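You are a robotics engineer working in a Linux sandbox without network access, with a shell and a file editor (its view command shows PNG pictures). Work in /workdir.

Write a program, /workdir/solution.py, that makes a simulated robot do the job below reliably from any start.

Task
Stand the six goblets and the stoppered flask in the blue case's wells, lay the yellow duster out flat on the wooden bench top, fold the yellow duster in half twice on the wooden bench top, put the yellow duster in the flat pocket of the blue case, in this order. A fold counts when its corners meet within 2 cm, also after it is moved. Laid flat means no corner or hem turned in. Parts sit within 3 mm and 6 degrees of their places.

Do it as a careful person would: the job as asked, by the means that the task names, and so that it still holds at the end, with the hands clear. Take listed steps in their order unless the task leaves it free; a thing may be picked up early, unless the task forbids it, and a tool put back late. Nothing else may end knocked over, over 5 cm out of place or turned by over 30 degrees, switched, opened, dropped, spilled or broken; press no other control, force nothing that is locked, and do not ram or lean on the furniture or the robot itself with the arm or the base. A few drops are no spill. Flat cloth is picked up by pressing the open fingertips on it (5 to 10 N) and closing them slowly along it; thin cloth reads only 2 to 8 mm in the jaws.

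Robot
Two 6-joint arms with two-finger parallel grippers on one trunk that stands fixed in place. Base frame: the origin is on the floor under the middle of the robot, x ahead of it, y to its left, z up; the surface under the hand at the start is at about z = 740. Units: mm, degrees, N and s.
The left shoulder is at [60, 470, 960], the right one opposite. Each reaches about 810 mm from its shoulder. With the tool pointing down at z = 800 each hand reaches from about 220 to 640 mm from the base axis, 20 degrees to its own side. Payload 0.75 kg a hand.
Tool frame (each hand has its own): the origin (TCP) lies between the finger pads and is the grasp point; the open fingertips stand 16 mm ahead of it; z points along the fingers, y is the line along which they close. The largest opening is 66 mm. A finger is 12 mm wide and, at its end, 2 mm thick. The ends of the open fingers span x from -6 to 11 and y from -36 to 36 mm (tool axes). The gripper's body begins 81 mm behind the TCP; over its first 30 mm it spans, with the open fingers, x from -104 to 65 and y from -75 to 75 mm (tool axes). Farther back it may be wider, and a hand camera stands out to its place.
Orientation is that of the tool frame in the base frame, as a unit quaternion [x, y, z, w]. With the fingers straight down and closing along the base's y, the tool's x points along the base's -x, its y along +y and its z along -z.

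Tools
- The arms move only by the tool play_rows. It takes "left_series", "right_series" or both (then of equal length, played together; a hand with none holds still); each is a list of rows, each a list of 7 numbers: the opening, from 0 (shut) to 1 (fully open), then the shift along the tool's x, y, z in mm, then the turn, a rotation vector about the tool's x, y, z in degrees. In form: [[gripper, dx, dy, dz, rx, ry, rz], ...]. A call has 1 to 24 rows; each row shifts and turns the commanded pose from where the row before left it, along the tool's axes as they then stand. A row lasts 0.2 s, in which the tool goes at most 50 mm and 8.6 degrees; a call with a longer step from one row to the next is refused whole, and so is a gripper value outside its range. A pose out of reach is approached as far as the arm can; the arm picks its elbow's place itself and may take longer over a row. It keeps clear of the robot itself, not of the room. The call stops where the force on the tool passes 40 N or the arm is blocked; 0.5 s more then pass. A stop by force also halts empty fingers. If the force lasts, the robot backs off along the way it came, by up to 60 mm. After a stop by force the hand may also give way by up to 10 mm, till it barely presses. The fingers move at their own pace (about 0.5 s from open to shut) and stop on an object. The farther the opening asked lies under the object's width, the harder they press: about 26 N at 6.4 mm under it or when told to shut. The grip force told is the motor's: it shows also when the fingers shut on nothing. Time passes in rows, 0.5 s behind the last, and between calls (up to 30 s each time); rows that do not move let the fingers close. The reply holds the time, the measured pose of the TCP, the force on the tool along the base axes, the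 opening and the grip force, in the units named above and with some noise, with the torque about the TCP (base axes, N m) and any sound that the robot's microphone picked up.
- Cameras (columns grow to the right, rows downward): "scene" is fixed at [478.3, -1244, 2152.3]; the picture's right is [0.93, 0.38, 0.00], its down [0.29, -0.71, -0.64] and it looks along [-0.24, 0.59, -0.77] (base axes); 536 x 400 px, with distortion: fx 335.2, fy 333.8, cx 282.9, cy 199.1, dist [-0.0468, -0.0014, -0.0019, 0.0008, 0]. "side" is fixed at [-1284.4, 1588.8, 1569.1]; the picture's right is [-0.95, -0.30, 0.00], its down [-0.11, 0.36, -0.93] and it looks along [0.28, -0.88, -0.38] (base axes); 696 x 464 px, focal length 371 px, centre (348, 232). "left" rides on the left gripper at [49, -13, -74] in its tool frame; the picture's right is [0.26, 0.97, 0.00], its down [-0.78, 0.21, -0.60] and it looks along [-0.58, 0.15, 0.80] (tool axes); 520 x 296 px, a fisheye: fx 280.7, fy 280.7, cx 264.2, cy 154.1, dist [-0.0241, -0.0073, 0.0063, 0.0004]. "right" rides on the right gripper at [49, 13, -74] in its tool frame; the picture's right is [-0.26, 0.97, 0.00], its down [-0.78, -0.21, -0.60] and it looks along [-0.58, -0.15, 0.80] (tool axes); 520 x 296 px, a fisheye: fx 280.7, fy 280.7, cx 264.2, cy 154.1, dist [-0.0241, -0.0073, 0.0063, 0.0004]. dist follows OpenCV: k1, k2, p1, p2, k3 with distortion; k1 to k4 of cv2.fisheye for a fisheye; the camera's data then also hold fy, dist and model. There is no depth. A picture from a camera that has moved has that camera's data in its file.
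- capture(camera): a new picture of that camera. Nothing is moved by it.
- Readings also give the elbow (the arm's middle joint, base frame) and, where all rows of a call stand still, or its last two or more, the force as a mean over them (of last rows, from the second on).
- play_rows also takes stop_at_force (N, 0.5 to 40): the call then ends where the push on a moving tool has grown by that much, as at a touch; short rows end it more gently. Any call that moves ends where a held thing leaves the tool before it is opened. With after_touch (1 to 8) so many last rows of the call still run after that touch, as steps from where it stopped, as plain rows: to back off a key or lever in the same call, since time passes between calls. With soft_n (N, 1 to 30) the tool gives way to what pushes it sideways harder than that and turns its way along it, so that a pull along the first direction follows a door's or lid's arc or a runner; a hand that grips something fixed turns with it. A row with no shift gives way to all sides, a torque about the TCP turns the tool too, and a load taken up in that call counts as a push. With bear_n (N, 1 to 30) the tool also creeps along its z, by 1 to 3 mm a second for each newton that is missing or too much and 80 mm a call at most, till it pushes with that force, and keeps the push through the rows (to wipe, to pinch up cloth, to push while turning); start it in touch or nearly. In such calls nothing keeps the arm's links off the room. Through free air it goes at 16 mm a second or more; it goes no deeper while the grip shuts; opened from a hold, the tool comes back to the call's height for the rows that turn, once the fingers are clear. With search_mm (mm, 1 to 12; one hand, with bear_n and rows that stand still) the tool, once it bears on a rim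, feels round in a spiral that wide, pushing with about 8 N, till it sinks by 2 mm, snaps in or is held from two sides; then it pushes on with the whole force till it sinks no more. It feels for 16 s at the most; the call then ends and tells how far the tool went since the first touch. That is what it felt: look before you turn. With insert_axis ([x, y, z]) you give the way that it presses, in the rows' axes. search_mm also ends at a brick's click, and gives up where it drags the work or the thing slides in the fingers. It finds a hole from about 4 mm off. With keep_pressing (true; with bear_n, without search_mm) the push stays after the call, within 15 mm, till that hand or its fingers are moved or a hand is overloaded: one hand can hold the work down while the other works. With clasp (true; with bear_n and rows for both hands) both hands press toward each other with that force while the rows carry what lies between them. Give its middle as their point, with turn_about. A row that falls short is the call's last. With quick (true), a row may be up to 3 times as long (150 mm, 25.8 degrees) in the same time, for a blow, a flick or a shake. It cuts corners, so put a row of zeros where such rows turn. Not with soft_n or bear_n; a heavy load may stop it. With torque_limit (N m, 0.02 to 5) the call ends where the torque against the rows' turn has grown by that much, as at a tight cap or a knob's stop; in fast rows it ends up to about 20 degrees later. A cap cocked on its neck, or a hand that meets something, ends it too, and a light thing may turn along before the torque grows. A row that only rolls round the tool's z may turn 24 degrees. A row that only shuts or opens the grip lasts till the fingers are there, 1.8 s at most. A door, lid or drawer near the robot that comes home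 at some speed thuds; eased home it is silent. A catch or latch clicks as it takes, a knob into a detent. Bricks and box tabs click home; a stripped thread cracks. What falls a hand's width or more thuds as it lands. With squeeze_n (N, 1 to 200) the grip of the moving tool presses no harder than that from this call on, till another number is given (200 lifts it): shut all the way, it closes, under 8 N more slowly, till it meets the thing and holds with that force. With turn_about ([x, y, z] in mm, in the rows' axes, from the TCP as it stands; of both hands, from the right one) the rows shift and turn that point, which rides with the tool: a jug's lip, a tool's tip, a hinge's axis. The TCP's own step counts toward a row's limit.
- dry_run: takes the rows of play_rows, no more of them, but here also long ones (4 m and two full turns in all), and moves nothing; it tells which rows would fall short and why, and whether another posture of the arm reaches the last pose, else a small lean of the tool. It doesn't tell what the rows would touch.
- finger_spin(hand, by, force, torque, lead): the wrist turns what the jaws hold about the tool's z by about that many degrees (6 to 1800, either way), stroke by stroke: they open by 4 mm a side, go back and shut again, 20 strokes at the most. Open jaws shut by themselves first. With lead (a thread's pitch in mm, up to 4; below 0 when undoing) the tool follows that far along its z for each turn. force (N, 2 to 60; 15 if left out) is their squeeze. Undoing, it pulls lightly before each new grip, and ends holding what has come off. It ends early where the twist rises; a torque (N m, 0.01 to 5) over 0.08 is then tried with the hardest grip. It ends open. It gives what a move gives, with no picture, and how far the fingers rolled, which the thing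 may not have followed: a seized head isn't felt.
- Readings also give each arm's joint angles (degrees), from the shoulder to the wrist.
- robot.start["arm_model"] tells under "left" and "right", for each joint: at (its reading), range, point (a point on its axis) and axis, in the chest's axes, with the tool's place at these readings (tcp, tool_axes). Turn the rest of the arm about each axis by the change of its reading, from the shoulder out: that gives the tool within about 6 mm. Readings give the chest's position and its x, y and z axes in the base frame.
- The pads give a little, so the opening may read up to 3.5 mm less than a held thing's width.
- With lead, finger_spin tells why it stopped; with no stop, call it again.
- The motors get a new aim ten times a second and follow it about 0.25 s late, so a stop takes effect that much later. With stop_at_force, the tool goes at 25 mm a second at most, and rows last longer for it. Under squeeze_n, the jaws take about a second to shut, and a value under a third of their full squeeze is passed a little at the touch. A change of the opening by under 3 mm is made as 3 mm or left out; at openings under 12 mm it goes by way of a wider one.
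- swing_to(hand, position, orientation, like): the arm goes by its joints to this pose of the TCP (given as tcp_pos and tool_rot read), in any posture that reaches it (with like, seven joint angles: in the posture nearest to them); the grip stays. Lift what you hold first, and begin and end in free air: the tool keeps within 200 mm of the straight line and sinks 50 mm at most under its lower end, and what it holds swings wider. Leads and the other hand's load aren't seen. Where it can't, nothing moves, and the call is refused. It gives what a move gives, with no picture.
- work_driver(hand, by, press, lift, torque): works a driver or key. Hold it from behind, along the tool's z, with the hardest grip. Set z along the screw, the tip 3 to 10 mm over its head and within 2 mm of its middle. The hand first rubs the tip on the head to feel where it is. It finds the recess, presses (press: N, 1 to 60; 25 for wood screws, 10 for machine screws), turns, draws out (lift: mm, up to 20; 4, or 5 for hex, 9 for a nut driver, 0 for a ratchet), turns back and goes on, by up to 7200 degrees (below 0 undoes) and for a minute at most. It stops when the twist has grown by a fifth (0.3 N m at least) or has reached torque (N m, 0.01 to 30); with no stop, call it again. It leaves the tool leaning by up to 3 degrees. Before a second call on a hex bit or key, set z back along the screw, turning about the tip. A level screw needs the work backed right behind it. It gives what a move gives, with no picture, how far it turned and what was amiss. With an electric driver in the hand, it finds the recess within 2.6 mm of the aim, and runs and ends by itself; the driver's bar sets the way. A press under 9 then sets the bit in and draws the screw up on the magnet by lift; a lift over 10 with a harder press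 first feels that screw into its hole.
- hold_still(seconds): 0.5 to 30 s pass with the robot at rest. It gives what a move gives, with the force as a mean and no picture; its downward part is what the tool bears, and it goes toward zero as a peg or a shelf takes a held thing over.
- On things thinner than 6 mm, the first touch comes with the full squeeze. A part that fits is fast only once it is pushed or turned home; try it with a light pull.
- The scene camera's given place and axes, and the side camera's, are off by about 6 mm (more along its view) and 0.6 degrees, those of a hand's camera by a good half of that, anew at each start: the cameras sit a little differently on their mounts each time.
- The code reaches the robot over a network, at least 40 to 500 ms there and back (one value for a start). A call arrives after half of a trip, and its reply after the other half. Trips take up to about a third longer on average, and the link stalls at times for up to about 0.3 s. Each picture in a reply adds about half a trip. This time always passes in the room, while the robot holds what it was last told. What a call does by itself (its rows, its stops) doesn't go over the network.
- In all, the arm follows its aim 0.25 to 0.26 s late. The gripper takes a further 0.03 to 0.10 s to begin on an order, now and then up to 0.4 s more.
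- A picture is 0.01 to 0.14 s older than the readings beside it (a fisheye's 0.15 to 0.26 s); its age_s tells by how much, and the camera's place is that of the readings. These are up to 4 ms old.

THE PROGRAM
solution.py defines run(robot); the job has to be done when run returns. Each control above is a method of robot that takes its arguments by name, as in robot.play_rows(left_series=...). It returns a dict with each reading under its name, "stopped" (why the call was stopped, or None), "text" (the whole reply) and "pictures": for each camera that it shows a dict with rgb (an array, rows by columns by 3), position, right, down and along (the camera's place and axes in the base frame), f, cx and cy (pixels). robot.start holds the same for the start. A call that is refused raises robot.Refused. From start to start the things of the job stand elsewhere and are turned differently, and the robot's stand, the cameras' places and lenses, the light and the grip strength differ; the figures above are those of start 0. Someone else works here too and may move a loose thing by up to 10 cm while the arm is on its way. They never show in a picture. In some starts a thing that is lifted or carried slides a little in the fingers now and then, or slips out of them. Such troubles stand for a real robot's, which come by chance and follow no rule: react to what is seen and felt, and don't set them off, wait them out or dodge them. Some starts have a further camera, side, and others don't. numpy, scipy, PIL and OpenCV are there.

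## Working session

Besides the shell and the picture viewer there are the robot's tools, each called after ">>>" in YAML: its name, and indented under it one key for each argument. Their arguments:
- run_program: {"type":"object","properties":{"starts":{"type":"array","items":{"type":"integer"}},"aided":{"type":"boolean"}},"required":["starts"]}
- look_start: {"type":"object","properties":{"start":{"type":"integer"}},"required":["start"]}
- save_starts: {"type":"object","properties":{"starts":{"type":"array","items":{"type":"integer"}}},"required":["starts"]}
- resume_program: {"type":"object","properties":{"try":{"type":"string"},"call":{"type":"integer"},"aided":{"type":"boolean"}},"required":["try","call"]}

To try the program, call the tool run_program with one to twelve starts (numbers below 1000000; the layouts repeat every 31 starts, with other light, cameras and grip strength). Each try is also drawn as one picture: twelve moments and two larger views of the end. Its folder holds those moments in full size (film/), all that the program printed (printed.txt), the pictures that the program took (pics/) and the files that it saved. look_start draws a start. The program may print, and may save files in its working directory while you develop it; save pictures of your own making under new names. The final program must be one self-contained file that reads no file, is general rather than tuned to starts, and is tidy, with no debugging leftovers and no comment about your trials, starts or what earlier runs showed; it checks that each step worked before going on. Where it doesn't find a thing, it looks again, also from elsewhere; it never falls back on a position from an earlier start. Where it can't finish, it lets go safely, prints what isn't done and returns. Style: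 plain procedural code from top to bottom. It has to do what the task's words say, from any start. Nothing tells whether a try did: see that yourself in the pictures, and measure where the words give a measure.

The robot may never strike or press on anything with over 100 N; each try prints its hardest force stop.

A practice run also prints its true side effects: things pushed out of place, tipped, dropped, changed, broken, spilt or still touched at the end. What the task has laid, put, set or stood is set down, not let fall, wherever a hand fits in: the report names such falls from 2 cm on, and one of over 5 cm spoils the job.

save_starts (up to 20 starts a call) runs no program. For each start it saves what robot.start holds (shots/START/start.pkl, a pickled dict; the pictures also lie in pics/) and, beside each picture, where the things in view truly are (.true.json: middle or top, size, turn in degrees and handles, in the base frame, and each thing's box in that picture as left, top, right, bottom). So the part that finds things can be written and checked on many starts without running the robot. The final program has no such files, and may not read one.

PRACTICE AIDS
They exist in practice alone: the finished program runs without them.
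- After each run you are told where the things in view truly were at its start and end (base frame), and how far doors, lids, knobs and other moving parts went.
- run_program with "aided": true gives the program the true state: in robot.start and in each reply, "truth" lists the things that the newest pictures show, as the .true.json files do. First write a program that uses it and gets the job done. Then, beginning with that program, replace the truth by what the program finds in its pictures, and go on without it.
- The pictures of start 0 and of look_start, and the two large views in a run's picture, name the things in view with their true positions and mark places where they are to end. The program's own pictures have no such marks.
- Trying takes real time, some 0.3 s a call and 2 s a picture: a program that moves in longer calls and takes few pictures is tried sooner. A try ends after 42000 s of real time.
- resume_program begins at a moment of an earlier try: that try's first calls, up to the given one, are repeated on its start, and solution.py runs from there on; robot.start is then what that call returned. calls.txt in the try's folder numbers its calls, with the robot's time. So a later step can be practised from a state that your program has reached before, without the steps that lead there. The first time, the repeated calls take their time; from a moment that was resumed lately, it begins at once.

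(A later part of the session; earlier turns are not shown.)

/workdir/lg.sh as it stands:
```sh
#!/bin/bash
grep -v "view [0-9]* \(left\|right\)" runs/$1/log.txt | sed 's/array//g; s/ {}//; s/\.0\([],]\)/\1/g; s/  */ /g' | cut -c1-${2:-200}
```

```bash
cd /workdir && cat src/a_core.py src/c_room.py
```

```text
import cv2
import numpy as np
from scipy.ndimage import gaussian_filter1d, maximum_filter1d
from scipy.optimize import least_squares
from scipy.spatial.transform import Rotation

# Lengths are in mm and angles in degrees. Heights count from the bench top = BENCH.
BENCH, BOARD, POCKET, INSERT, RIM = 740.0, 752.0, 756.0, 778.5, 782.0
BENCH_EDGE = 240.0               # x of the bench's near edge
SIDE = {"left": 1, "right": -1}
OTHER = {"left": "right", "right": "left"}
FULL = 66.0                      # largest opening
TIP = 16.0                       # fingertips ahead of the TCP
UP = np.array([0.0, 0.0, 1.0])

ARM = {"left": {}, "right": {}}  # what is known of each arm
WORLD = {}                       # the robot, the case's pose, the things found


class GiveUp(Exception):
    """The job cannot go on."""


# ---------------------------------------------------------------- poses

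def turn(axis, angle):
    """Rotation about the x (0), y (1) or z (2) axis."""
    c, s = np.cos(np.radians(angle)), np.sin(np.radians(angle))
    i, j = (axis + 1) % 3, (axis + 2) % 3
    R = np.eye(3)
    R[i, i], R[j, j], R[i, j], R[j, i] = c, c, -s, s
    return R


def spin(vector):
    return cv2.Rodrigues(np.radians(np.asarray(vector, float)))[0]


def spin_of(R):
    return Rotation.from_matrix(R).as_rotvec(degrees=True)


def pose(position, R=None):
    T = np.eye(4)
    T[:3, 3] = position
    if R is not None:
        T[:3, :3] = R
    return T


def inverse(T):
    return pose(-T[:3, :3].T @ T[:3, 3], T[:3, :3].T)


def carry(T, points):
    return np.asarray(points, float) @ T[:3, :3].T + T[:3, 3]


def shifted(T, shift):
    return pose(T[:3, 3] + shift, T[:3, :3])


def nudged(T, x):
    """T shifted by x[:3] and turned about its own origin by x[3:], in world axes."""
    return pose(T[:3, 3] + x[:3], spin(x[3:6]) @ T[:3, :3])


def gap(A, B):
    """The nudge that takes B to A."""
    return np.r_[A[:3, 3] - B[:3, 3], spin_of(A[:3, :3] @ B[:3, :3].T)]


def unit(v):
    v = np.asarray(v, float)
    return v / (np.linalg.norm(v, axis=-1, keepdims=True) + 1e-12)


def length(v):
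    return float(np.linalg.norm(v))


def heading(v):
    return float(np.degrees(np.arctan2(v[1], v[0])))


def toward(angle):
    return turn(2, angle)[:, 0]


def wrapped(angle):
    return (angle + 180.0) % 360.0 - 180.0


def aimed(yaw, tilt=0.0):
    """Fingers down, tilted forward by tilt; the camera looks toward yaw."""
    return turn(2, yaw) @ turn(1, 180.0 - tilt)


# ---------------------------------------------------------------- arm model

LINKS = np.array([[0, 0, 0], [60, 0, 299.85], [0, 0, 300], [0, 0, 0], [0, 0, 0], [0, 0, 199.8]])
JOINT_AXES = (2, 1, 1, 2, 1, 2)
JOINT_LOW = np.array([-170, -95, 32, -165, -98, -168])
JOINT_HIGH = np.array([170, 66, 172, 165, 121, 168])
# Unknown errors of an arm: base (6), joint zeros (6), sag (4), camera mount (6), and their spread.
ERROR_SPREAD = np.array([7, 7, 4, .5, .5, .5, 1.2, 1, 1, 2.5, 2.5, 2.5, .06, .15, .5, .5,
                         2, 2, 2, .35, .35, .35])


def shoulder(hand):
    return np.array([60.0, 470.0 * SIDE[hand], 960.0])


def bearing(hand, point):
    return heading(np.asarray(point)[:2] - shoulder(hand)[:2])


def chain(hand, q):
    """Tool pose, joint places and joint axes at joint angles q."""
    p, R, places, axes = shoulder(hand), np.eye(3), [], []
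    for k, link, angle in zip(JOINT_AXES, LINKS, q):
        sign = -SIDE[hand] if k == 2 else 1
        places.append(p)
        axes.append(sign * R[:, k])
        R = R @ turn(k, sign * angle)
        p = p + R @ link
    return pose(p, R), np.array(places), np.array(axes)


def joints_for(hand, T, near):
    """Joint angles for pose T, elbow up and nearest to `near`; None beyond the arm's length."""
    s = -SIDE[hand]
    w = T[:3, 3] - LINKS[5, 2] * T[:3, 2] - shoulder(hand)
    upper, fore, d = length(LINKS[1]), LINKS[2, 2], length(w)
    if not 60 < d < upper + fore:
        return None
    crank = np.degrees(np.arctan2(LINKS[1, 0], LINKS[1, 2]))
    bend = np.degrees(np.arccos((d * d - upper ** 2 - fore ** 2) / (2 * upper * fore)))
    rise = np.degrees(np.arccos((d * d + upper ** 2 - fore ** 2) / (2 * upper * d)))
    q1 = np.degrees(np.arctan2(np.hypot(w[0], w[1]), w[2])) - rise - crank
    q2 = bend + crank
    M = (turn(2, heading(w)) @ turn(1, q1 + q2)).T @ T[:3, :3]
    pitch = np.degrees(np.arccos(np.clip(M[2, 2], -1, 1)))
    a, c = heading(M[:2, 2]), heading([-M[2, 0], M[2, 1]])
    both = [np.array([s * heading(w), q1, q2, s * wrapped(a + f), p, s * wrapped(c + f)])
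            for f, p in ((0, pitch), (180, -pitch))]
    return min(both, key=lambda q: abs(q[3] - near[3]) + abs(q[4] - near[4]))


def gravity_load(hand, q):
    """Rough torque of the arm's own weight on each joint, N m."""
    T, places, axes = chain(hand, q)
    masses = (((places[1] + places[2]) / 2, 0.8, 2), ((places[2] + places[4]) / 2, 0.9, 4),
              (places[4] + 70 * T[:3, 2], 0.9, 6))
    load = np.zeros(6)
    for centre, kg, n in masses:
        arm = centre - places[:n]
        load[:n] += 0.00981 * kg * (axes[:n, 1] * arm[:, 0] - axes[:n, 0] * arm[:, 1])
    return load


def joint_errors(hand, q, errors):
    return errors[6:12] + np.r_[0, errors[12:16], 0] * gravity_load(hand, q)


def base_error(hand, errors):
    R = spin(errors[3:6])
    return pose(shoulder(hand) + errors[:3] - R @ shoulder(hand), R)


def true_tool(hand, q):
    errors = ARM[hand]["errors"]
    return base_error(hand, errors) @ chain(hand, q + joint_errors(hand, q, errors))[0]


def true_joints(hand, T, near):
    """Motor angles that truly bring the tool to T; None if it is out of the arm's range."""
    errors = ARM[hand]["errors"]
    real = joints_for(hand, inverse(base_error(hand, errors)) @ T, near)
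    if real is None:
        return None
    q = real - joint_errors(hand, real - errors[6:12], errors)
    return q if np.all((q > JOINT_LOW) & (q < JOINT_HIGH)) else None


def reachable(hand, T):
    """Whether the arm reaches T with its wrist bent the usual way."""
    q = true_joints(hand, T, np.array([0, 0, 0, 0, 90, 0]))
    return q is not None and q[4] > 12 and abs(q[3]) < 125


def raised(hand, T, height):
    """T lifted by `height`, and leaning away from the shoulder as far as the reach needs."""
    axis = toward(bearing(hand, T[:3, 3]) - 90)
    for lean in range(0, 90, 2):
        higher = nudged(T, np.r_[0, 0, height, lean * axis])
        if reachable(hand, higher):
            return higher
    return T


def mount(hand):
    """The camera's pose in the tool frame."""
    return nudged(ARM[hand]["mount"], ARM[hand]["errors"][16:])


def tool(hand):
    return true_tool(hand, ARM[hand]["q"])


def camera_model(hand, q):
    """The camera's pose at q, and how it changes with each of the arm's errors."""
    errors = ARM[hand]["errors"]
    B = base_error(hand, errors)
    T, places, axes = chain(hand, q + joint_errors(hand, q, errors))
    T, places, axes = B @ T, carry(B, places), axes @ B[:3, :3].T
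    C = T @ mount(hand)
    J = np.zeros((6, 22))
    J[:3, :3] = np.eye(3)
    J[:, 3:6] = np.vstack([np.radians(np.cross(np.eye(3), C[:3, 3] - shoulder(hand))).T, np.eye(3)])
    J[:, 6:12] = np.vstack([np.radians(np.cross(axes, C[:3, 3] - places)).T, axes.T])
    J[:, 12:16] = J[:, 7:11] * gravity_load(hand, q)[1:5]
    J[:3, 16:19] = J[3:, 19:] = T[:3, :3]
    return C, J


def fit_errors(hand):
    """Fit the arm's errors to all camera poses measured so far."""
    arm = ARM[hand]
    for _ in range(3 if len(arm["sightings"]) < 8 else 1):
        H, b = arm["prior"].copy(), arm["prior"] @ (arm["prior_mean"] - arm["errors"])
        for q, seen, weight in arm["sightings"]:
            C, J = camera_model(hand, q)
            miss = gap(seen, C)
            trust = 1.0 if len(arm["sightings"]) < 6 else 1 / (1 + miss @ weight @ miss / 30)
            H += trust * J.T @ weight @ J
            b += trust * J.T @ weight @ miss
        arm["doubt"] = np.linalg.inv(H)
        arm["errors"] = arm["errors"] + arm["doubt"] @ b


# ---------------------------------------------------------------- moving

def read_pose(reply, hand):
    return pose(reply[hand + "_tcp_pos"], Rotation.from_quat(reply[hand + "_tool_rot"]).as_matrix())


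def take_readings(reply):
    for hand, arm in ARM.items():
        told = np.array(reply[hand + "_joint angles"])[[0, 1, 3, 4, 5, 6]]
        q = joints_for(hand, read_pose(reply, hand), told)
        arm["q"] = q if q is not None and np.abs(q - told).max() < 1.0 else told
        arm["width"] = reply[hand + "_grip_width"]
        arm["force"] = np.array(reply.get(hand + "_mean force", reply[hand + "_contact_force"]))
    return reply


def wake_up(robot):
    WORLD.clear()
    WORLD.update(robot=robot, misses=[])
    take_readings(robot.start)
    for hand, arm in ARM.items():
        s = SIDE[hand]
        arm.update(errors=np.zeros(22), prior_mean=np.zeros(22), prior=np.diag(ERROR_SPREAD ** -2.0),
                   doubt=np.diag(ERROR_SPREAD ** 2), sightings=[], grip=FULL, anchored=False,
                   command=read_pose(robot.start, hand),
                   lag=np.array([[0.15, -0.02, -0.15, 0.15, 0.15, 0.15],
                                 [-0.15, -0.22, -1.0, -0.15, -0.15, -0.15]]))
        arm["mount"] = inverse(arm["command"]) @ told_camera(robot.start["pictures"][hand])


def lag_scale(hand, q):
    """The shoulder's friction grows with its load."""
    return np.array([1, max(gravity_load(hand, q)[1], 2.0), 1, 1, 1, 1])


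def rows_between(A, B, grip):
    step = inverse(A) @ B
    rotation = spin_of(step[:3, :3])
    n = int(max(1, np.ceil(length(step[:3, 3]) / 49), np.ceil(length(rotation) / 8.5)))
    part = spin(rotation / n)
    shifts = [np.linalg.matrix_power(part.T, k) @ step[:3, 3] / n for k in range(n)]
    return [[grip / FULL, *map(float, s), *map(float, rotation / n)] for s in shifts]


def still_rows(hand, n):
    return [[ARM[hand]["grip"] / FULL, 0, 0, 0, 0, 0, 0] for _ in range(n)]


def line(A, B, speed=30.0, n=None):
    """Poses from A (left out) to B, at most `speed` mm apart."""
    d = gap(B, A)
    n = n or int(max(1, np.ceil(length(d[:3]) / speed), np.ceil(length(d[3:]) / min(7.0, speed / 3))))
    return [nudged(A, d * k / n) for k in range(1, n + 1)]


def joint_path(hand, poses, q=None):
    """Motor angles along a path of true poses; None if the arm cannot follow it."""
    q, path = ARM[hand]["q"] if q is None else q, []
    for T in poses:
        new = true_joints(hand, T, q)
        if new is None or np.abs(new - q).max() > 60:
            return None
        q = new
        path.append(q)
    return path


def commands_for(hand, path):
    """Commanded poses that lead the joints along a path, each ahead by its friction."""
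    arm = ARM[hand]
    at = arm["q"].copy()
    aim = joints_for(hand, arm["command"], at)
    aim = at.copy() if aim is None else aim
    commands, travel = [], np.zeros(6)
    for q in path:
        step = q - at
        moves = np.abs(step) > 0.06
        lag = np.where(step > 0, arm["lag"][0], arm["lag"][1]) * lag_scale(hand, q)
        aim = np.where(moves, q + lag, aim)
        travel = np.where(moves, np.where(step * travel > 0, travel, 0) + step, travel)
        at = np.where(moves, q, at)
        commands.append(chain(hand, aim)[0])
    return commands, aim, travel


def play(series, **options):
    """Play rows for one or both hands. Returns the reason if they were cut short."""
    count = len(next(iter(series.values())))
    for first in range(0, count, 24):
        parts = {hand + "_series": rows[first:first + 24] for hand, rows in series.items()}
        reply = take_readings(WORLD["robot"].play_rows(**parts, **options))
        why = reply["stopped"] or ("out of reach" if "out of reach" in reply["text"] else None)
        if why or "bear_n" in options:
            for hand in series:
                ARM[hand].update(command=chain(hand, ARM[hand]["q"])[0], anchored=False)
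        if why:
            dev_print("stopped:", why)  #DEV
            return why
    return None


def follow(paths, rest=0, grips=None, **options):
    """Lead one or both hands along paths of motor angles of equal length."""
    plans = {hand: commands_for(hand, path) for hand, path in paths.items()}
    series = {hand: [] for hand in paths}
    for k in range(len(next(iter(paths.values())))):
        for hand in paths if grips is not None else ():
            ARM[hand]["grip"] = float(grips[k])
        steps = {hand: rows_between(ARM[hand]["command"], plans[hand][0][k], ARM[hand]["grip"])
                 for hand in paths}
        most = max(len(rows) for rows in steps.values())
        for hand, rows in steps.items():
            series[hand] += rows + still_rows(hand, most - len(rows))
            ARM[hand]["command"] = plans[hand][0][k]
    why = play({hand: rows + still_rows(hand, rest) for hand, rows in series.items()}, **options)
    for hand, (_, aim, travel) in plans.items():
        arm = ARM[hand]
        if arm["anchored"] and not options:
            seen = (aim - arm["q"]) / lag_scale(hand, arm["q"])
            for k, moved in enumerate((travel > 1.5, travel < -1.5)):
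                arm["lag"][k] += 0.2 * moved * np.clip(seen - arm["lag"][k], -0.3, 0.3)
    return why


def trace(hand, poses, **options):
    path = joint_path(hand, poses)
    if path is None:
        raise GiveUp("a move of the %s hand is out of its reach" % hand)
    return follow({hand: path}, **options)


def move(hand, T, speed=30.0, grip=None, **options):
    """Move the tool in a straight line to the true pose T."""
    if grip is not None:
        ARM[hand]["grip"] = float(grip)
    return trace(hand, line(tool(hand), T, speed), **options)


def anchor(hand):
    """In free air: make the commanded pose known again after a call that changed it."""
    arm = ARM[hand]
    if arm["anchored"]:
        return
    T = chain(hand, arm["q"] + arm["lag"].mean(0) * lag_scale(hand, arm["q"]))[0]
    q = arm["q"]
    try:
        take_readings(WORLD["robot"].swing_to(
            hand=hand, position=T[:3, 3].tolist(), orientation=Rotation.from_matrix(T[:3, :3]).as_quat().tolist(),
            like=[float(a) for a in (q[0], q[1], 0, q[2], q[3], q[4], q[5])]))
    except WORLD["robot"].Refused as refusal:
        dev_print("anchor refused", refusal)  #DEV
        return
    arm.update(command=T, anchored=True)


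def joint_line(hand, goal, q=None):
    q = ARM[hand]["q"] if q is None else q
    n = int(max(1, np.ceil(np.max(np.abs(goal - q) / [4, 4, 5, 7, 7, 7]))))
    return [q + (goal - q) * k / n for k in range(1, n + 1)]


def go(hand, T, grip=None, **options):
    """Move through free air to T: straight if the arm can, else by its joints."""
    anchor(hand)
    if grip is not None:
        ARM[hand]["grip"] = float(grip)
    goal = true_joints(hand, T, np.array([0, 0, 0, 0, 90, 0]))
    if goal is None:
        raise GiveUp("a pose of the %s hand is out of its reach" % hand)
    path = joint_path(hand, line(tool(hand), T, 38.0))
    if path is None or np.abs(path[-1] - goal).max() > 1:
        path = joint_line(hand, goal)
    return follow({hand: path}, **options)


def set_grip(hand, width, **options):
    ARM[hand]["grip"] = float(width)
    return play({hand: still_rows(hand, 2)}, **options)


# ---------------------------------------------------------------- keeping clear

FINGERTIP = np.array([4.0, 0.0, TIP])


def box_shell(low, high, step=9.0):
    axes = [np.linspace(a, b, int(np.ceil((b - a) / step)) + 1) for a, b in zip(low, high)]
    grid = np.stack(np.meshgrid(*axes, indexing="ij"), -1).reshape(-1, 3)
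    return grid[np.any((grid == low) | (grid == high), axis=1)]


def gripper_body(hand):
    """Points on the rail, the camera, the bracket opposite it and the wrist, in the tool frame."""
    camera_y = -13 * SIDE[hand]
    return np.vstack([box_shell((-36, -76, -100), (26, 76, -76), 12),
                      box_shell((20, camera_y - 13, -98), (65, camera_y + 13, -73)),
                      box_shell((-110, -24, -140), (-36, 24, -92), 13),
                      box_shell((-38, -22, -225), (20, 22, -100), 22)])


BODY = {hand: gripper_body(hand) for hand in SIDE}


def finger_points(width):
    """Points on both fingers at an opening, in the tool frame."""
    points = []
    for back in (0, 4, 8, 13, 19, 26, 34, 43, 53, 64, 76, 90):
        for x in np.linspace(max(-0.44 * back, -31), min(8 + 0.25 * back, 27), 3 if back < 15 else 5):
            for y in (0.06 * back, min(2 + 0.38 * back, 27)):
                points += [(x, s * (width / 2 + y), TIP - back) for s in (-1, 1)]
    return np.array(points)


def box_distance(points, low, high):
    out = np.maximum(np.subtract(low, points), np.subtract(points, high))
    return np.linalg.norm(np.maximum(out, 0), axis=-1) + np.minimum(out.max(-1), 0)


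def rod_distance(points, a, b, radius):
    """Distance from a cylinder with the axis from a to b."""
    axis, offset = unit(np.subtract(b, a)), points - np.asarray(a)
    along = offset @ axis
    out = np.stack([np.linalg.norm(offset - along[:, None] * axis, axis=1) - radius,
                    np.maximum(-along, along - length(np.subtract(b, a)))], 1)
    return np.linalg.norm(np.maximum(out, 0), axis=1) + np.minimum(out.max(1), 0)


def case_distance(points):
    """Distance from the case's walls and insert, from the board and from the room behind it where the leaflet leans."""
    p, b = (carry(inverse(WORLD[frame]), points) for frame in ("case", "board"))
    boxes = [((-155, -100, 700), (155, 100, POCKET)), ((30, -100, 700), (155, 100, INSERT)),
             ((-155, -100, 700), (-151, 100, RIM)), ((151, -100, 700), (155, 100, RIM)),
             ((-155, -100, 700), (155, -96, RIM)), ((-155, 96, 700), (155, 100, RIM))]
    board = box_distance(b, (-165, -293, 700), (165, 107, BOARD))
    leaflet = np.maximum(200 + 0.45 * (b[:, 2] - BENCH) - b[:, 0], np.abs(b[:, 1] + 93) - 225)
    return np.min([box_distance(p, low, high) for low, high in boxes] + [board, leaflet], axis=0)


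def clearance(hand, T, width, rods=None):
    """How far the gripper at T stays from the case and from the things (rods) that stand about."""
    body = carry(T, BODY[hand])
    points = np.vstack([carry(T, finger_points(width)), body])
    low = points[points[:, 2] < 960]
    room = body[:, 2].min() - BENCH
    if len(low):
        room = min([room, case_distance(low).min()]
                   + [rod_distance(low, *rod).min() for rod in (WORLD.get("rods", []) if rods is None else rods)])
    return float(room)
```

```bash
cd /workdir && ls runs | tail -5; awk '/MARK set7/,0' runs/037_start2/log.txt | grep -v "place (" | cut -c1-200 | head -90; cat ls.sh
```

```text
035_start2
036_start2
036_start4
037_start2
037_start4
[158 274s] MARK set7 call 158
[158 274s] plan -1.3 ['goblet', (array([ 322., -205.,  805.]), 0, 20), (array([510., -89., 821.]), 60, 20)]
[158 274s] travel at 863 rows 1 10 2
[161 284s] take goblet [-0.9  0.8  1.1  0.1 -0.1 -0. ] 0.8
[163 287s]  at [-0.4  0.4  2.4  0.1 -0.1  0.2]
[164 289s]  shut 32.2 [-0.1  0.5  2.   0.2 -0.3  0. ]
[164 289s] travel at 828 rows 2 9 2
[166 292s] held [ 1.   0.8 -0.3 -0.1 -1.2 -0. ] 0.65
[166 292s] case 54 fits 84 moved [-1.7 -0.9  0. ] camera [-0.1  0.1  0.1  0.1  0.1  0. ]
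[166 292s]  side 255 aim [ 0.2 -0.3 -0.1] 0 0
[167 296s]  down [-0.2 -0.2 -0.2] [-14.  -11.5   4.2] 32.2
[169 300s] travel at 884 rows 1 7 2
[171 302s] case 55 fits 102 moved [-1.  -1.8 -0.1] camera [-0.1  0.1  0.3  0.   0.   0. ]
[173 304s] case 56 fits 120 moved [-1.1 -1.7 -0.1] camera [ 0.4 -0.5 -0.  -0.   0.  -0.1]
[175 307s] case 57 fits 119 moved [-1.3 -1.6 -0.1] camera [ 0.6 -0.2 -0.5 -0.2 -0.1 -0.1]
[177 310s] case 58 fits 79 moved [-1.4 -1.5 -0.1] camera [ 0.6 -0.4 -0.6 -0.2 -0.1 -0.1]
[177 310s]   flask [ 578. -193.  855.] [ 574.7 -193.3  752.4] 0.86
[177 310s]   flask [ 519. -275.  855.] [ 515.7 -274.   752. ] 0.11
[177 310s]   resting stopper [ 563. -325.  760.] 0.69 [ 567.3 -330.3  751.8] [0.19, -0.88, -0.43] 0.65
[177 310s]   resting stopper [ 577. -273.  760.] 0.39 [ 563.1 -259.9  773.6] [0.0, -0.0, 1.0] 0.28
[177 310s]   resting stopper [ 603. -303.  760.] 0.26 [ 598.7 -318.4  752. ] [0.87, 0.32, -0.37] 0.22
[177 310s]   resting stopper [ 290. -190.  760.] 0.32 [ 281.1 -183.9  751.1] [0.38, -0.8, -0.46] 0.28
[177 310s]   resting stopper [ 604. -165.  760.] 0.37 [ 601.1 -174.6  762.2] [0.45, 0.77, -0.46] 0.3
[177 310s] MARK set8 call 177
[177 310s] plan 22.1 ['flask', (array([ 577., -193.,  860.]), 24, 30), (array([569., -20., 875.]), 36, 30)]
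[177 310s] travel at 915 rows 1 10 2
[180 317s] take flask [-1.8 -0.2  0.6 -0.  -0.2  0. ] 0.82
[181 319s]  at [-0.4  0.3 -0.2 -0.6  0.1  0.7]
[182 321s]  shut 20.9 [ 0.7  1.1  0.3 -0.3 -0.2  0.7]
[182 321s] travel at 961 rows 7 7 5
[184 326s] held [-0.7 -0.8 -0.5  0.  -1.2 -0. ] 0.79
[184 326s] case 60 fits 0 moved [-1.4 -1.5 -0.1] camera [0. 0. 0. 0. 0. 0.]
[184 326s]  side 240 aim [ 0.  0. -0.] 0 0
[185 329s]  down [ 0.2 -0.3  1.3] [-8.2 -6.3  6. ] 20.7
[187 333s] travel at 934 rows 1 6 2
[189 335s] case 61 fits 82 moved [-1.7 -0.8  0. ] camera [ 0.  -0.1  0.1  0.  -0.  -0. ]
[191 338s] case 62 fits 106 moved [-1.7 -0.8  0. ] camera [ 0.1 -0.2 -0.2  0.   0.   0. ]
[193 341s] case 63 fits 118 moved [-1.8 -0.7  0. ] camera [ 0.4 -0.1 -0.3 -0.1 -0.1 -0. ]
[195 344s] case 64 fits 67 moved [-1.9 -0.7  0. ] camera [ 0.3 -0.2 -0.4 -0.1 -0.  -0. ]
[195 344s]   place mouth 0.30/0.15 [-1.4  0.1 -0.1  3.2 -1.1  0. ] 1.4,3
[195 344s]   goblet [ 537. -269.  808.] [ 537.7 -268.2  752. ] 0.13
[195 344s]   flask [ 509. -319.  855.] [ 510.6 -317.6  740. ] 0.04
[195 344s]   flask [ 517. -273.  855.] [ 514.6 -272.2  752. ] 0.12
[195 344s]   resting stopper [ 563. -325.  760.] 0.7 [ 567.2 -330.2  751.1] [0.28, -0.86, -0.43] 0.63
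[195 344s]   resting stopper [ 577. -259.  760.] 0.35 [ 563.  -258.   773.6] [0.0, -0.0, 1.0] 0.29
[195 344s]   resting stopper [ 561. -275.  760.] 0.35 [ 563.  -258.   773.6] [0.0, -0.0, 1.0] 0.29
[195 344s]   resting stopper [ 603. -301.  760.] 0.28 [ 596.6 -293.1  762.1] [0.54, 0.84, -0.03] 0.23
[195 344s]   resting stopper [ 608. -171.  760.] 0.25 [ 614.9 -169.8  762.3] [-0.24, -0.85, -0.47] 0.19
[195 344s] MARK set9 call 195
[195 344s] plan -1.2 ['stopper', (array([ 569., -335.,  761.]), -252, 51), (array([556., -17., 883.]), -192, 65)]
[195 344s] travel at 807 rows 1 21 2
[198 354s]   resting stopper [ 567. -330.  751.] 0.75 [ 566.  -327.8  750.3] [0.2, -0.87, -0.45] 0.85
[198 354s] take stopper [ 0.2  2.6 -0.4  1.   0.6 -4.4] 0.8
[200 357s]  at [ 0.8 -1.5 -0.  -0.3 -0.3  0.2]
[201 358s]  shut 20.5 [ 0.7 -1.5  0.4 -0.1 -0.3  0.2]
[201 358s] travel at 811 rows 4 19 2
[203 365s] held [-0.2  0.7  1.2  0.5  1.1 -0. ] 0.45
[203 365s]  flask [ 0.9  0.3  0.1 -0.2  0.1 -0. ] 0.84
[203 365s]  side 345 aim [1.1 0.6 0.1] 0 0
[204 368s]  down [1.1 0.2 3.7] [2.2 4.6 6.8] 20.5
[206 369s] held [-0.5  0.1  0.5  0.2 -0.  -0. ] 0.57
[206 369s]  flask [-0.   0.2 -0.  -0.  -0.   0. ] 0.28
[206 369s]  side 345 aim [0. 0. 0.] 0 0
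[207 372s]  down [ 3.7  1.2 11.5] [-4.9 -8.6 11.8] 20.5
[209 374s] held [-0.1  0.1  0.2  0.4  0.1 -0. ] 0.61
[209 374s]  flask [ 0.6  0.1  0.  -0.  -0.   0. ] 0.19
[209 374s]  side 345 aim [0. 0. 0.] -1.5 0
[210 377s]  down [ 2.6  0.3 11.3] [ 1.   2.3 13.2] 20.5
[212 378s] held [-0.4  0.1  0.6  0.5 -0.2 -0. ] 0.53
[212 378s]  flask [-0.5  2.2  0.1  0.   0.  -0. ] 0.4
[212 378s]  side 345 aim [-0.5  2.2  0.1] 0 2
[213 381s]  down [ 7.5 -0.1 10.8] [ -8.1 -13.3  14.4] 20.5
[215 383s] held [-0.3  0.2  0.7  0.4  0.8 -0. ] 0.55
[215 383s]  flask [ 0.6  0.1  0.1 -0.  -0.   0. ] 0.12
[215 383s]  side 345 aim [0. 0. 0.] 0 -2
[216 386s]  down [ 4.3 -0.9 11.5] [-3.4 -7.4 14.6] 20.5
[218 387s] held [-1.5  0.1 -0.1  1.5  0.8 -0. ] 0.64
[218 387s]  flask [ 0.1 -0.4 -0.  -0.  -0.  -0. ] 0.11
[218 387s]  side 345 aim [0. 0. 0.] 2 0
[218 387s] trouble a move of the right hand is out of its reach
[218 387s] travel at 924 rows 2 24 9
[221 397s] held [ 1.2 -1.4  1.2  2.1  3.5  0.4] 0.61
[221 397s]  side 165 aim [0. 0. 0.] 0 0
[222 400s]  down [-0.1  0.1  2.8] [-5.8 -1.3 19.2] 20.5
[224 404s] travel at 831 rows 1 12 2
[226 407s] case 73 fits 102 moved [-1.6 -0.5  0. ] camera [-0.  -0.   0.1  0.  -0.   0. ]
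[228 409s] case 74 fits 126 moved [-1.6 -0.6  0. ] camera [ 0.2  0.1 -0.2  0.1  0.  -0. ]
[230 412s] case 75 fits 126 moved [-1.8 -0.6 -0. ] camera [ 0.5  0.1 -0.4 -0.1 -0.1 -0. ]
[232 415s] case 76 fits 80 moved [-1.9 -0.6 -0. ] camera [ 0.5 -0.1 -0.6 -0.1 -0.1 -0. ]
[232 415s]   goblet [ 483. -283.  808.] [ 480.6 -279.9  752. ] 0.09
#!/bin/bash
# compact log of the set phase: places on one line
./lg.sh $1 400 | grep -v "goblet \[.*\] \[\|flask \[.*\] \[\|False\|travel at\|\] case [0-9]\|resting" | awk '/ place /{sub(/^\[[^]]*\] place /,""); sub(/\[.*\]/,"/"); gsub(/ /,""); p=p" "$0; next} {if(p!=""){print "  P"p; p=""} print}' | grep -v "\] at \[\| side " | cut -c1-${2:-170}
```

```bash
cd /workdir && cat src/b_see.py | sed -n 1,340p
```

```text
# ---------------------------------------------------------------- pictures

def told_camera(picture):
    u, _, vt = np.linalg.svd(np.array([picture["right"], picture["down"], picture["along"]]).T)
    return pose(picture["position"], u @ vt)


def project(view, points, T=None):
    """Pixels of world points in a hand camera's picture."""
    T = view["T"] if T is None else T
    c = (np.asarray(points, float) - T[:3, 3]) @ T[:3, :3]
    r = np.hypot(c[..., 0], c[..., 1]) + 1e-9
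    a = np.arctan2(r, c[..., 2])
    k, a2 = view["dist"], np.minimum(a * a, 2.0)
    scale = a * (1 + a2 * (k[0] + a2 * (k[1] + a2 * (k[2] + a2 * k[3])))) / r
    return np.stack([view["f"] * scale * c[..., 0] + view["cx"], view["fy"] * scale * c[..., 1] + view["cy"]], -1)


def rays(view, pixels):
    """World directions of pixels."""
    pixels = np.asarray(pixels, float)
    x, y = (pixels[..., 0] - view["cx"]) / view["f"], (pixels[..., 1] - view["cy"]) / view["fy"]
    d = np.hypot(x, y) + 1e-9
    a, k = d, view["dist"]
    for _ in range(5):
        a2 = a * a
        a = d / (1 + a2 * (k[0] + a2 * (k[1] + a2 * (k[2] + a2 * k[3]))))
    return np.stack([np.sin(a) * x / d, np.sin(a) * y / d, np.cos(a)], -1) @ view["T"][:3, :3].T


def on_level(view, pixels, z):
    """Where the rays of pixels meet the height z."""
    d, eye = rays(view, pixels), view["T"][:3, 3]
    return eye + d * ((z - eye[2]) / np.minimum(d[..., 2], -1e-3))[..., None]


def sample(image, pixels, outside=0.0):
    flat = np.asarray(pixels, np.float32).reshape(-1, 2)
    count = len(flat)
    grid = np.resize(flat, (count // 1024 + 1, 1024, 2))
    got = cv2.remap(image, grid[..., 0], grid[..., 1], cv2.INTER_LINEAR,
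                    borderMode=cv2.BORDER_CONSTANT, borderValue=(outside,) * 4)
    return got.reshape(-1, *image.shape[2:])[:count].reshape(*np.shape(pixels)[:-1], *image.shape[2:])


def level_grid(x0, x1, y0, y1, z, step):
    x, y = np.meshgrid(np.arange(x0, x1, step), np.arange(y0, y1, step), indexing="ij")
    return np.stack([x, y, np.full(x.shape, float(z))], -1)


def chroma(colour):
    c = np.asarray(colour, float) + 8
    return c / c.sum(-1, keepdims=True)


def disk(radius):
    return cv2.getStructuringElement(cv2.MORPH_ELLIPSE, (2 * radius + 1,) * 2)


def grown(mask, radius):
    return cv2.dilate(mask.astype(np.uint8), disk(radius)) > 0


def finger_mask(views):
    """The pixels that the open fingers cover: those that stay dark and grey from picture to picture."""
    smooth = np.array([cv2.GaussianBlur(view["image"], (0, 0), 1.0) for view in views])
    top, low = smooth.max(-1), smooth.min(-1)
    dull = np.mean((top < 150) & (top - low < 14 + 0.18 * top), axis=0) > 0.7
    _, labels = cv2.connectedComponents(cv2.morphologyEx(dull.astype(np.uint8), cv2.MORPH_OPEN, disk(2)))
    mask = np.zeros(labels.shape, np.uint8)
    for label in np.argsort(-np.bincount(labels.ravel())[1:])[:2] + 1:
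        cv2.drawContours(mask, cv2.findContours((labels == label).astype(np.uint8), cv2.RETR_EXTERNAL,
                                                cv2.CHAIN_APPROX_SIMPLE)[0], -1, 1, -1)
    return grown(cv2.morphologyEx(mask, cv2.MORPH_CLOSE, disk(22)), 5)


def snap(hand):
    """A picture from the hand's camera, placed by the arm model."""
    view = dict(WORLD["robot"].capture(camera=hand)["pictures"][hand])
    arm = ARM[hand]
    q = joints_for(hand, told_camera(view) @ inverse(arm["mount"]), arm["q"])
    if q is None or np.abs(q - arm["q"]).max() > 3:
        q = arm["q"]
    view.update(hand=hand, q=q, width=arm["width"], image=view["rgb"].astype(np.float32),
                T=camera_model(hand, q)[0], fixed=False)
    dev_view(view)  #DEV
    return view


# ---------------------------------------------------------------- the case as a landmark

# The case's frame: origin under its middle, x from the pocket to the wells. The board's is the same until the case shifts.
GOBLET_WELLS = [(118, 72), (60, 72), (60, 24), (118, -72), (60, -24), (60, -72)]
FLASK_WELL = (118, 0)
WELLS = np.array([(*well, 15.2) for well in GOBLET_WELLS] + [(*FLASK_WELL, 23.3)])
SHADES = dict(rim=(85, 100, 160), wall=(25, 25, 50), red=(195, 65, 85), shade=(110, 35, 50),
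              felt=(65, 130, 95), trim=(190, 150, 100), wood=(160, 122, 88))


def case_edges(eye, board):
    """The edges of the case, and of the board if asked: points, tangents, normals, colours on both sides."""
    parts = []

    def add(points, tangents, normals, inner, outer):
        parts.append([np.broadcast_to(np.asarray(v, float), points.shape)
                      for v in (points, tangents, normals, SHADES[inner], SHADES[outer])])

    def straight(a, b, normal, inner, outer, visible=True):
        if visible:
            points = np.linspace(a, b, int(length(np.subtract(b, a)) / 7))[1:-1]
            add(points, unit(np.subtract(b, a)), normal, inner, outer)

    height = max(eye[2] - RIM, 1.0)
    for s in (-1, 1):
        out, n = (eye[1] * s - 100) / height, (0, s, 0)
        straight((-155, 100 * s, RIM), (155, 100 * s, RIM), n, "rim",
                 "wall" if out > 0.1 else "felt" if s < 0 else "wood", not 0 < out < 0.1)
        straight((-151, 96 * s, RIM), (30, 96 * s, RIM), n, "wall" if out < -0.1 else "red", "rim",
                 not -0.12 < out < -0.02)
        straight((30, 96 * s, RIM), (151, 96 * s, RIM), n, "red", "rim", out > -0.15)
        out, n = (eye[0] * s - 155) / height, (s, 0, 0)
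        straight((155 * s, -100, RIM), (155 * s, 100, RIM), n, "rim", "wall" if out > 0.1 else "wood",
                 out > 0.1 or out < (-0.5 if s > 0 else 0))
        straight((151 * s, -96, RIM), (151 * s, 96, RIM), n, "wall" if out < -0.1 and s < 0 else "red", "rim",
                 out > -0.3 if s > 0 else not -0.12 < out < -0.02)
        straight((159 * s, -287.3, BOARD), (159 * s, -120, BOARD), n, "felt", "trim", board)
    straight((30, -96, INSERT), (30, 96, INSERT), (1, 0, 0), "shade", "red", eye[0] < 10)
    straight((-155, -100, BOARD), (155, -100, BOARD), (0, 1, 0), "felt", "wall", (-eye[1] - 100) / height > 0.15)
    straight((-159, -287.3, BOARD), (159, -287.3, BOARD), (0, 1, 0), "trim", "felt", board)
    ring = np.array([toward(a) for a in range(0, 360, 20)])
    for x, y, radius in WELLS:
        add((x, y, INSERT) + radius * ring, np.cross(UP, ring), ring, "shade", "red")
    return [np.concatenate(column) for column in zip(*parts)]


def edge_normals(view, T, points, tangents, normals):
    """Pixels of edge points, and the edges' normals in the picture."""
    at = project(view, points, T)
    along = unit(project(view, points + tangents, T) - at)
    n = np.stack([-along[:, 1], along[:, 0]], 1)
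    return at, n * np.sign(((project(view, points + normals, T) - at) * n).sum(1))[:, None]


def profiles(image, at, n, offsets):
    """The picture along lines across an edge."""
    along = np.stack([n[:, 1], -n[:, 0]], 1)[:, None]
    pixels = at[:, None] + offsets[None, :, None] * n[:, None]
    return sum(sample(image, pixels + k * along) for k in (-1, 0, 1)) / 3


def best_steps(slope, merit, offsets):
    """For each profile the place of its best peak of slope, and that peak's merit."""
    peak = np.zeros(slope.shape, bool)
    peak[:, 1:-1] = (slope[:, 1:-1] >= slope[:, :-2]) & (slope[:, 1:-1] > slope[:, 2:])
    merit = np.where(peak, merit, 0)
    rows, j = np.arange(len(slope)), np.clip(merit.argmax(1), 1, len(offsets) - 2)
    a, b, c = slope[rows, j - 1], slope[rows, j], slope[rows, j + 1]
    return offsets[j] + 0.25 * (a - c) / np.minimum(a - 2 * b + c, -1e-6), merit[rows, j]


def inside(view, pixels, margin=3):
    rows, columns = view["rgb"].shape[:2]
    return np.all((pixels > margin) & (pixels < np.array([columns, rows]) - 1 - margin), -1)


def find_case_edges(view, T, reach):
    """Look for the case's edges within `reach` pixels of where a camera at T (case frame) sees them."""
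    points, tangents, normals, inner, outer = case_edges(T[:3, 3], view.get("board", False))
    at, n = edge_normals(view, T, points, tangents, normals)
    use = inside(view, at)
    if "hidden" in view:
        use &= sample(np.float32(view["hidden"]), at) == 0
    points, at, n, inner, outer = points[use], at[use], n[use], inner[use], outer[use]
    if not len(points):
        return points, at, n
    offsets = np.arange(-reach - 2, reach + 2.1, 0.5)
    colours = profiles(view["image"], at, n, offsets)
    slope = 2 * gaussian_filter1d((colours * unit(outer - inner)[:, None]).sum(-1), 1.3, axis=1, order=1)[:, 4:-4]
    wrong = 0
    for seen, shade in ((colours[:, :-8], inner), (colours[:, 8:], outer)):
        thin = (shade == SHADES["rim"]).all(1) | (shade == SHADES["trim"]).all(1)
        off = np.linalg.norm(chroma(seen) - chroma(shade)[:, None], axis=-1)
        wrong = np.maximum(wrong, np.where(thin, 0.4, 1.0)[:, None] * off / 0.15)
    shift, merit = best_steps(slope, slope * np.exp(-wrong ** 2) * (wrong < 1), offsets[4:-4])
    good = merit > 2.5
    return points[good], (at + shift[:, None] * n)[good], n[good]


def pixel_slopes(view, T, points, n):
    """How far edge points move along their normals for each nudge of the camera."""
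    at = project(view, points, T)
    return np.stack([((project(view, points, nudged(T, 0.01 * e)) - at) * n).sum(1) / 0.01 for e in np.eye(6)], 1)


def track_case(view, guess, doubt):
    """The camera's pose from the case's edges, starting at `guess`; with its weight and the edges that fit."""
    to_case, prior = inverse(WORLD["case"]), np.linalg.inv(doubt)
    spread = 5 * np.sqrt(np.trace(doubt[3:, 3:])) + 1.2 * np.sqrt(np.trace(doubt[:3, :3]))
    T, H, fits = guess, np.zeros((6, 6)), 0
    for reach in [r for r in (22, 14, 8) if r < 3 * spread] + [5, 3, 2]:
        points, found, n = find_case_edges(view, to_case @ T, reach)
        if len(points) < 15:
            return guess, np.zeros((6, 6)), 0
        points, scale = carry(WORLD["case"], points), max(0.4, reach / 6)
        J = pixel_slopes(view, T, points, n)
        for _ in range(5):
            miss = ((found - project(view, points, T)) * n).sum(1)
            w = 1 / (1 + (miss / scale) ** 2) / (1.5 * scale) ** 2
            H = J.T @ (w[:, None] * J)
            T = nudged(T, np.linalg.solve(H + prior, J.T @ (w * miss) + prior @ gap(guess, T)))
        fits = int((np.abs(miss) < 0.5).sum())
        if reach == 2 and fits < 0.55 * len(points):
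            fits = 0
    return T, H, fits


def match_case(view):
    """Rough pose of the case as this picture shows it, or None."""
    step = 5.0
    grid = level_grid(100, 850, -600, 600, 770, step)
    r, g, b = np.moveaxis(sample(view["image"], project(view, grid)), -1, 0)
    lit = np.maximum(np.maximum(r, g), b) > 95
    red = np.where((r > 1.7 * g) & (r > 1.4 * b) & (b > 0.9 * g) & lit, 1.0, -0.7 * lit).astype(np.float32)
    green = ((g > 1.25 * r) & (g > 1.05 * b) & (g > 50)).astype(np.float32)
    patch, best = level_grid(-330, 331, -330, 331, 0, step), (0, None)
    for yaw in range(-180, 180, 4):
        x, y, _ = np.moveaxis(patch @ turn(2, yaw), -1, 0)
        lining = (np.abs(x) < 151) & (np.abs(y) < 96)
        border = (np.abs(x) < 185) & (np.abs(y) < 130) & ~lining
        felt = (np.abs(x) < 159) & (y < -100) & (y > -287)
        score = sum(cv2.filter2D(layer, -1, kernel.astype(np.float32), borderType=cv2.BORDER_CONSTANT)
                    for layer, kernel in ((red, lining), (-np.maximum(red, 0), border), (0.5 * green, felt)))
        at = np.unravel_index(score.argmax(), score.shape)
        if score[at] > best[0]:
            best = (score[at], pose([*grid[at][:2], 0], turn(2, yaw)))
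    return best[1] if best[0] > 1200 else None


POSE_NOISE = np.diag(np.array([0.6, 0.6, 0.7, 0.12, 0.12, 0.12]) ** 2)


def fix_view(view, guess=None):
    """Correct a picture's pose by the case, if it shows, and learn the arm's errors from it."""
    hand = view["hand"]
    C, J = camera_model(hand, view["q"])
    T, H, fits = track_case(view, C if guess is None else guess, J @ ARM[hand]["doubt"] @ J.T + 3 * POSE_NOISE)
    view.update(T=C, fixed=fits >= (40 if len(ARM[hand]["sightings"]) > 3 else 120))
    if view["fixed"]:
        view["T"] = T
        if fits >= 90:
            weight = np.linalg.inv(np.linalg.inv(H + 1e-6 * np.eye(6)) + POSE_NOISE)
            ARM[hand]["sightings"] = (ARM[hand]["sightings"] + [(view["q"], T, weight)])
            fit_errors(hand)
    dev_print("view", view.get("id"), hand, "fits", fits, "off", gap(T, C).round(1))  #DEV
    return view


def follow_case(view, spread):
    """Correct a picture's pose by the case, which may have shifted by about `spread`; returns the edges that fit."""
    C, case = view["T"], WORLD["case"]
    J = np.eye(6)[:, [0, 1, 5]]
    J[:3, 2] = np.radians(np.cross(UP, C[:3, 3] - case[:3, 3]))
    free = np.diag([1, 1, 0.05]) * spread ** 2
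    doubt = POSE_NOISE + J @ free @ J.T
    T, _, fits = track_case(view, C, doubt)
    if fits >= 25:
        x, y, yaw = -free @ J.T @ np.linalg.solve(doubt, gap(T, C))
        WORLD["case"] = nudged(case, np.array([x, y, 0, 0, 0, yaw]))
        view["T"] = WORLD["case"] @ inverse(case) @ T
    dev_print("case", view.get("id"), "fits", fits, "moved", gap(WORLD["case"], WORLD["board"])[[0, 1, 5]].round(1), "camera", gap(view["T"], C).round(1)); view["case"] = WORLD["case"]  #DEV
    return fits


def look(hand):
    return fix_view(snap(hand))


def viewing_pose(hand, target, yaw, tilt, distance):
    """The tool's pose that shows `target` in the open upper middle of its camera's picture."""
    R = aimed(yaw, tilt)
    sight = R @ unit([-0.40, 0.10 * SIDE[hand], 0.91])
    return pose(np.asarray(target) - distance * sight - R @ ARM[hand]["mount"][:3, 3], R)


def park(hand):
    go(hand, pose([300, 430 * SIDE[hand], 1010], aimed(0)))


def recentre(hand):
    """Move the case, and all seen by it, so that this arm's base stands where it is told."""
    arm = ARM[hand]
    level = np.array([1, 1, 0, 0, 0, 0]) * arm["errors"][:6]
    level[5] = arm["errors"][5] - SIDE[hand] * arm["errors"][6]
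    back = inverse(base_error(hand, level))
    WORLD["case"] = back @ WORLD["case"]
    arm["sightings"] = [(q, back @ T, weight) for q, T, weight in arm["sightings"]]
    arm["errors"][[0, 1, 5, 6]] = 0
    fit_errors(hand)


def calibrate(hand):
    """Find the case and look at it from several sides, to learn how this arm's readings are off."""
    for y in (0, 150, -150, 300, -300):
        spot = [450, y, RIM] if "case" not in WORLD else carry(WORLD["case"], [0, y / 3, RIM])
        T = viewing_pose(hand, spot, bearing(hand, spot) * 0.6, 10, 340)
        if not reachable(hand, T):
            continue
        go(hand, T, grip=FULL, rest=1)
        view = snap(hand)
        view["board"] = True
        seen = match_case(view)
        if seen is None:
            continue
        known = "case" in WORLD
        WORLD.setdefault("case", seen)
        if fix_view(view, WORLD["case"] @ inverse(seen) @ view["T"])["fixed"]:
            break
        if not known:
            del WORLD["case"]
    else:
        raise GiveUp("the blue case was not found")
    middle, views = carry(WORLD["case"], [20, -20, RIM]), [view]
    for swing, tilt, distance in ((-30, 10, 300), (-55, -5, 260), (-10, 30, 260), (25, 25, 330),
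                                  (60, 5, 280), (15, -8, 230), (-5, 5, 360)):
        for more in (0, 8, 16, 24, 32):
            T = viewing_pose(hand, middle, bearing(hand, middle) - SIDE[hand] * swing, tilt + more, distance)
            if T[2, 3] > 915 and reachable(hand, T):
                go(hand, T, rest=1)
                views.append(snap(hand))
                views[-1]["board"] = True
                fix_view(views[-1])
                break
    if len(ARM[hand]["sightings"]) < 4:
        raise GiveUp("the %s camera does not make out the case" % hand)
    ARM[hand]["fingers"] = finger_mask(views)
    if not ARM[OTHER[hand]]["sightings"]:
        recentre(hand)
        WORLD["board"] = WORLD["case"]
```

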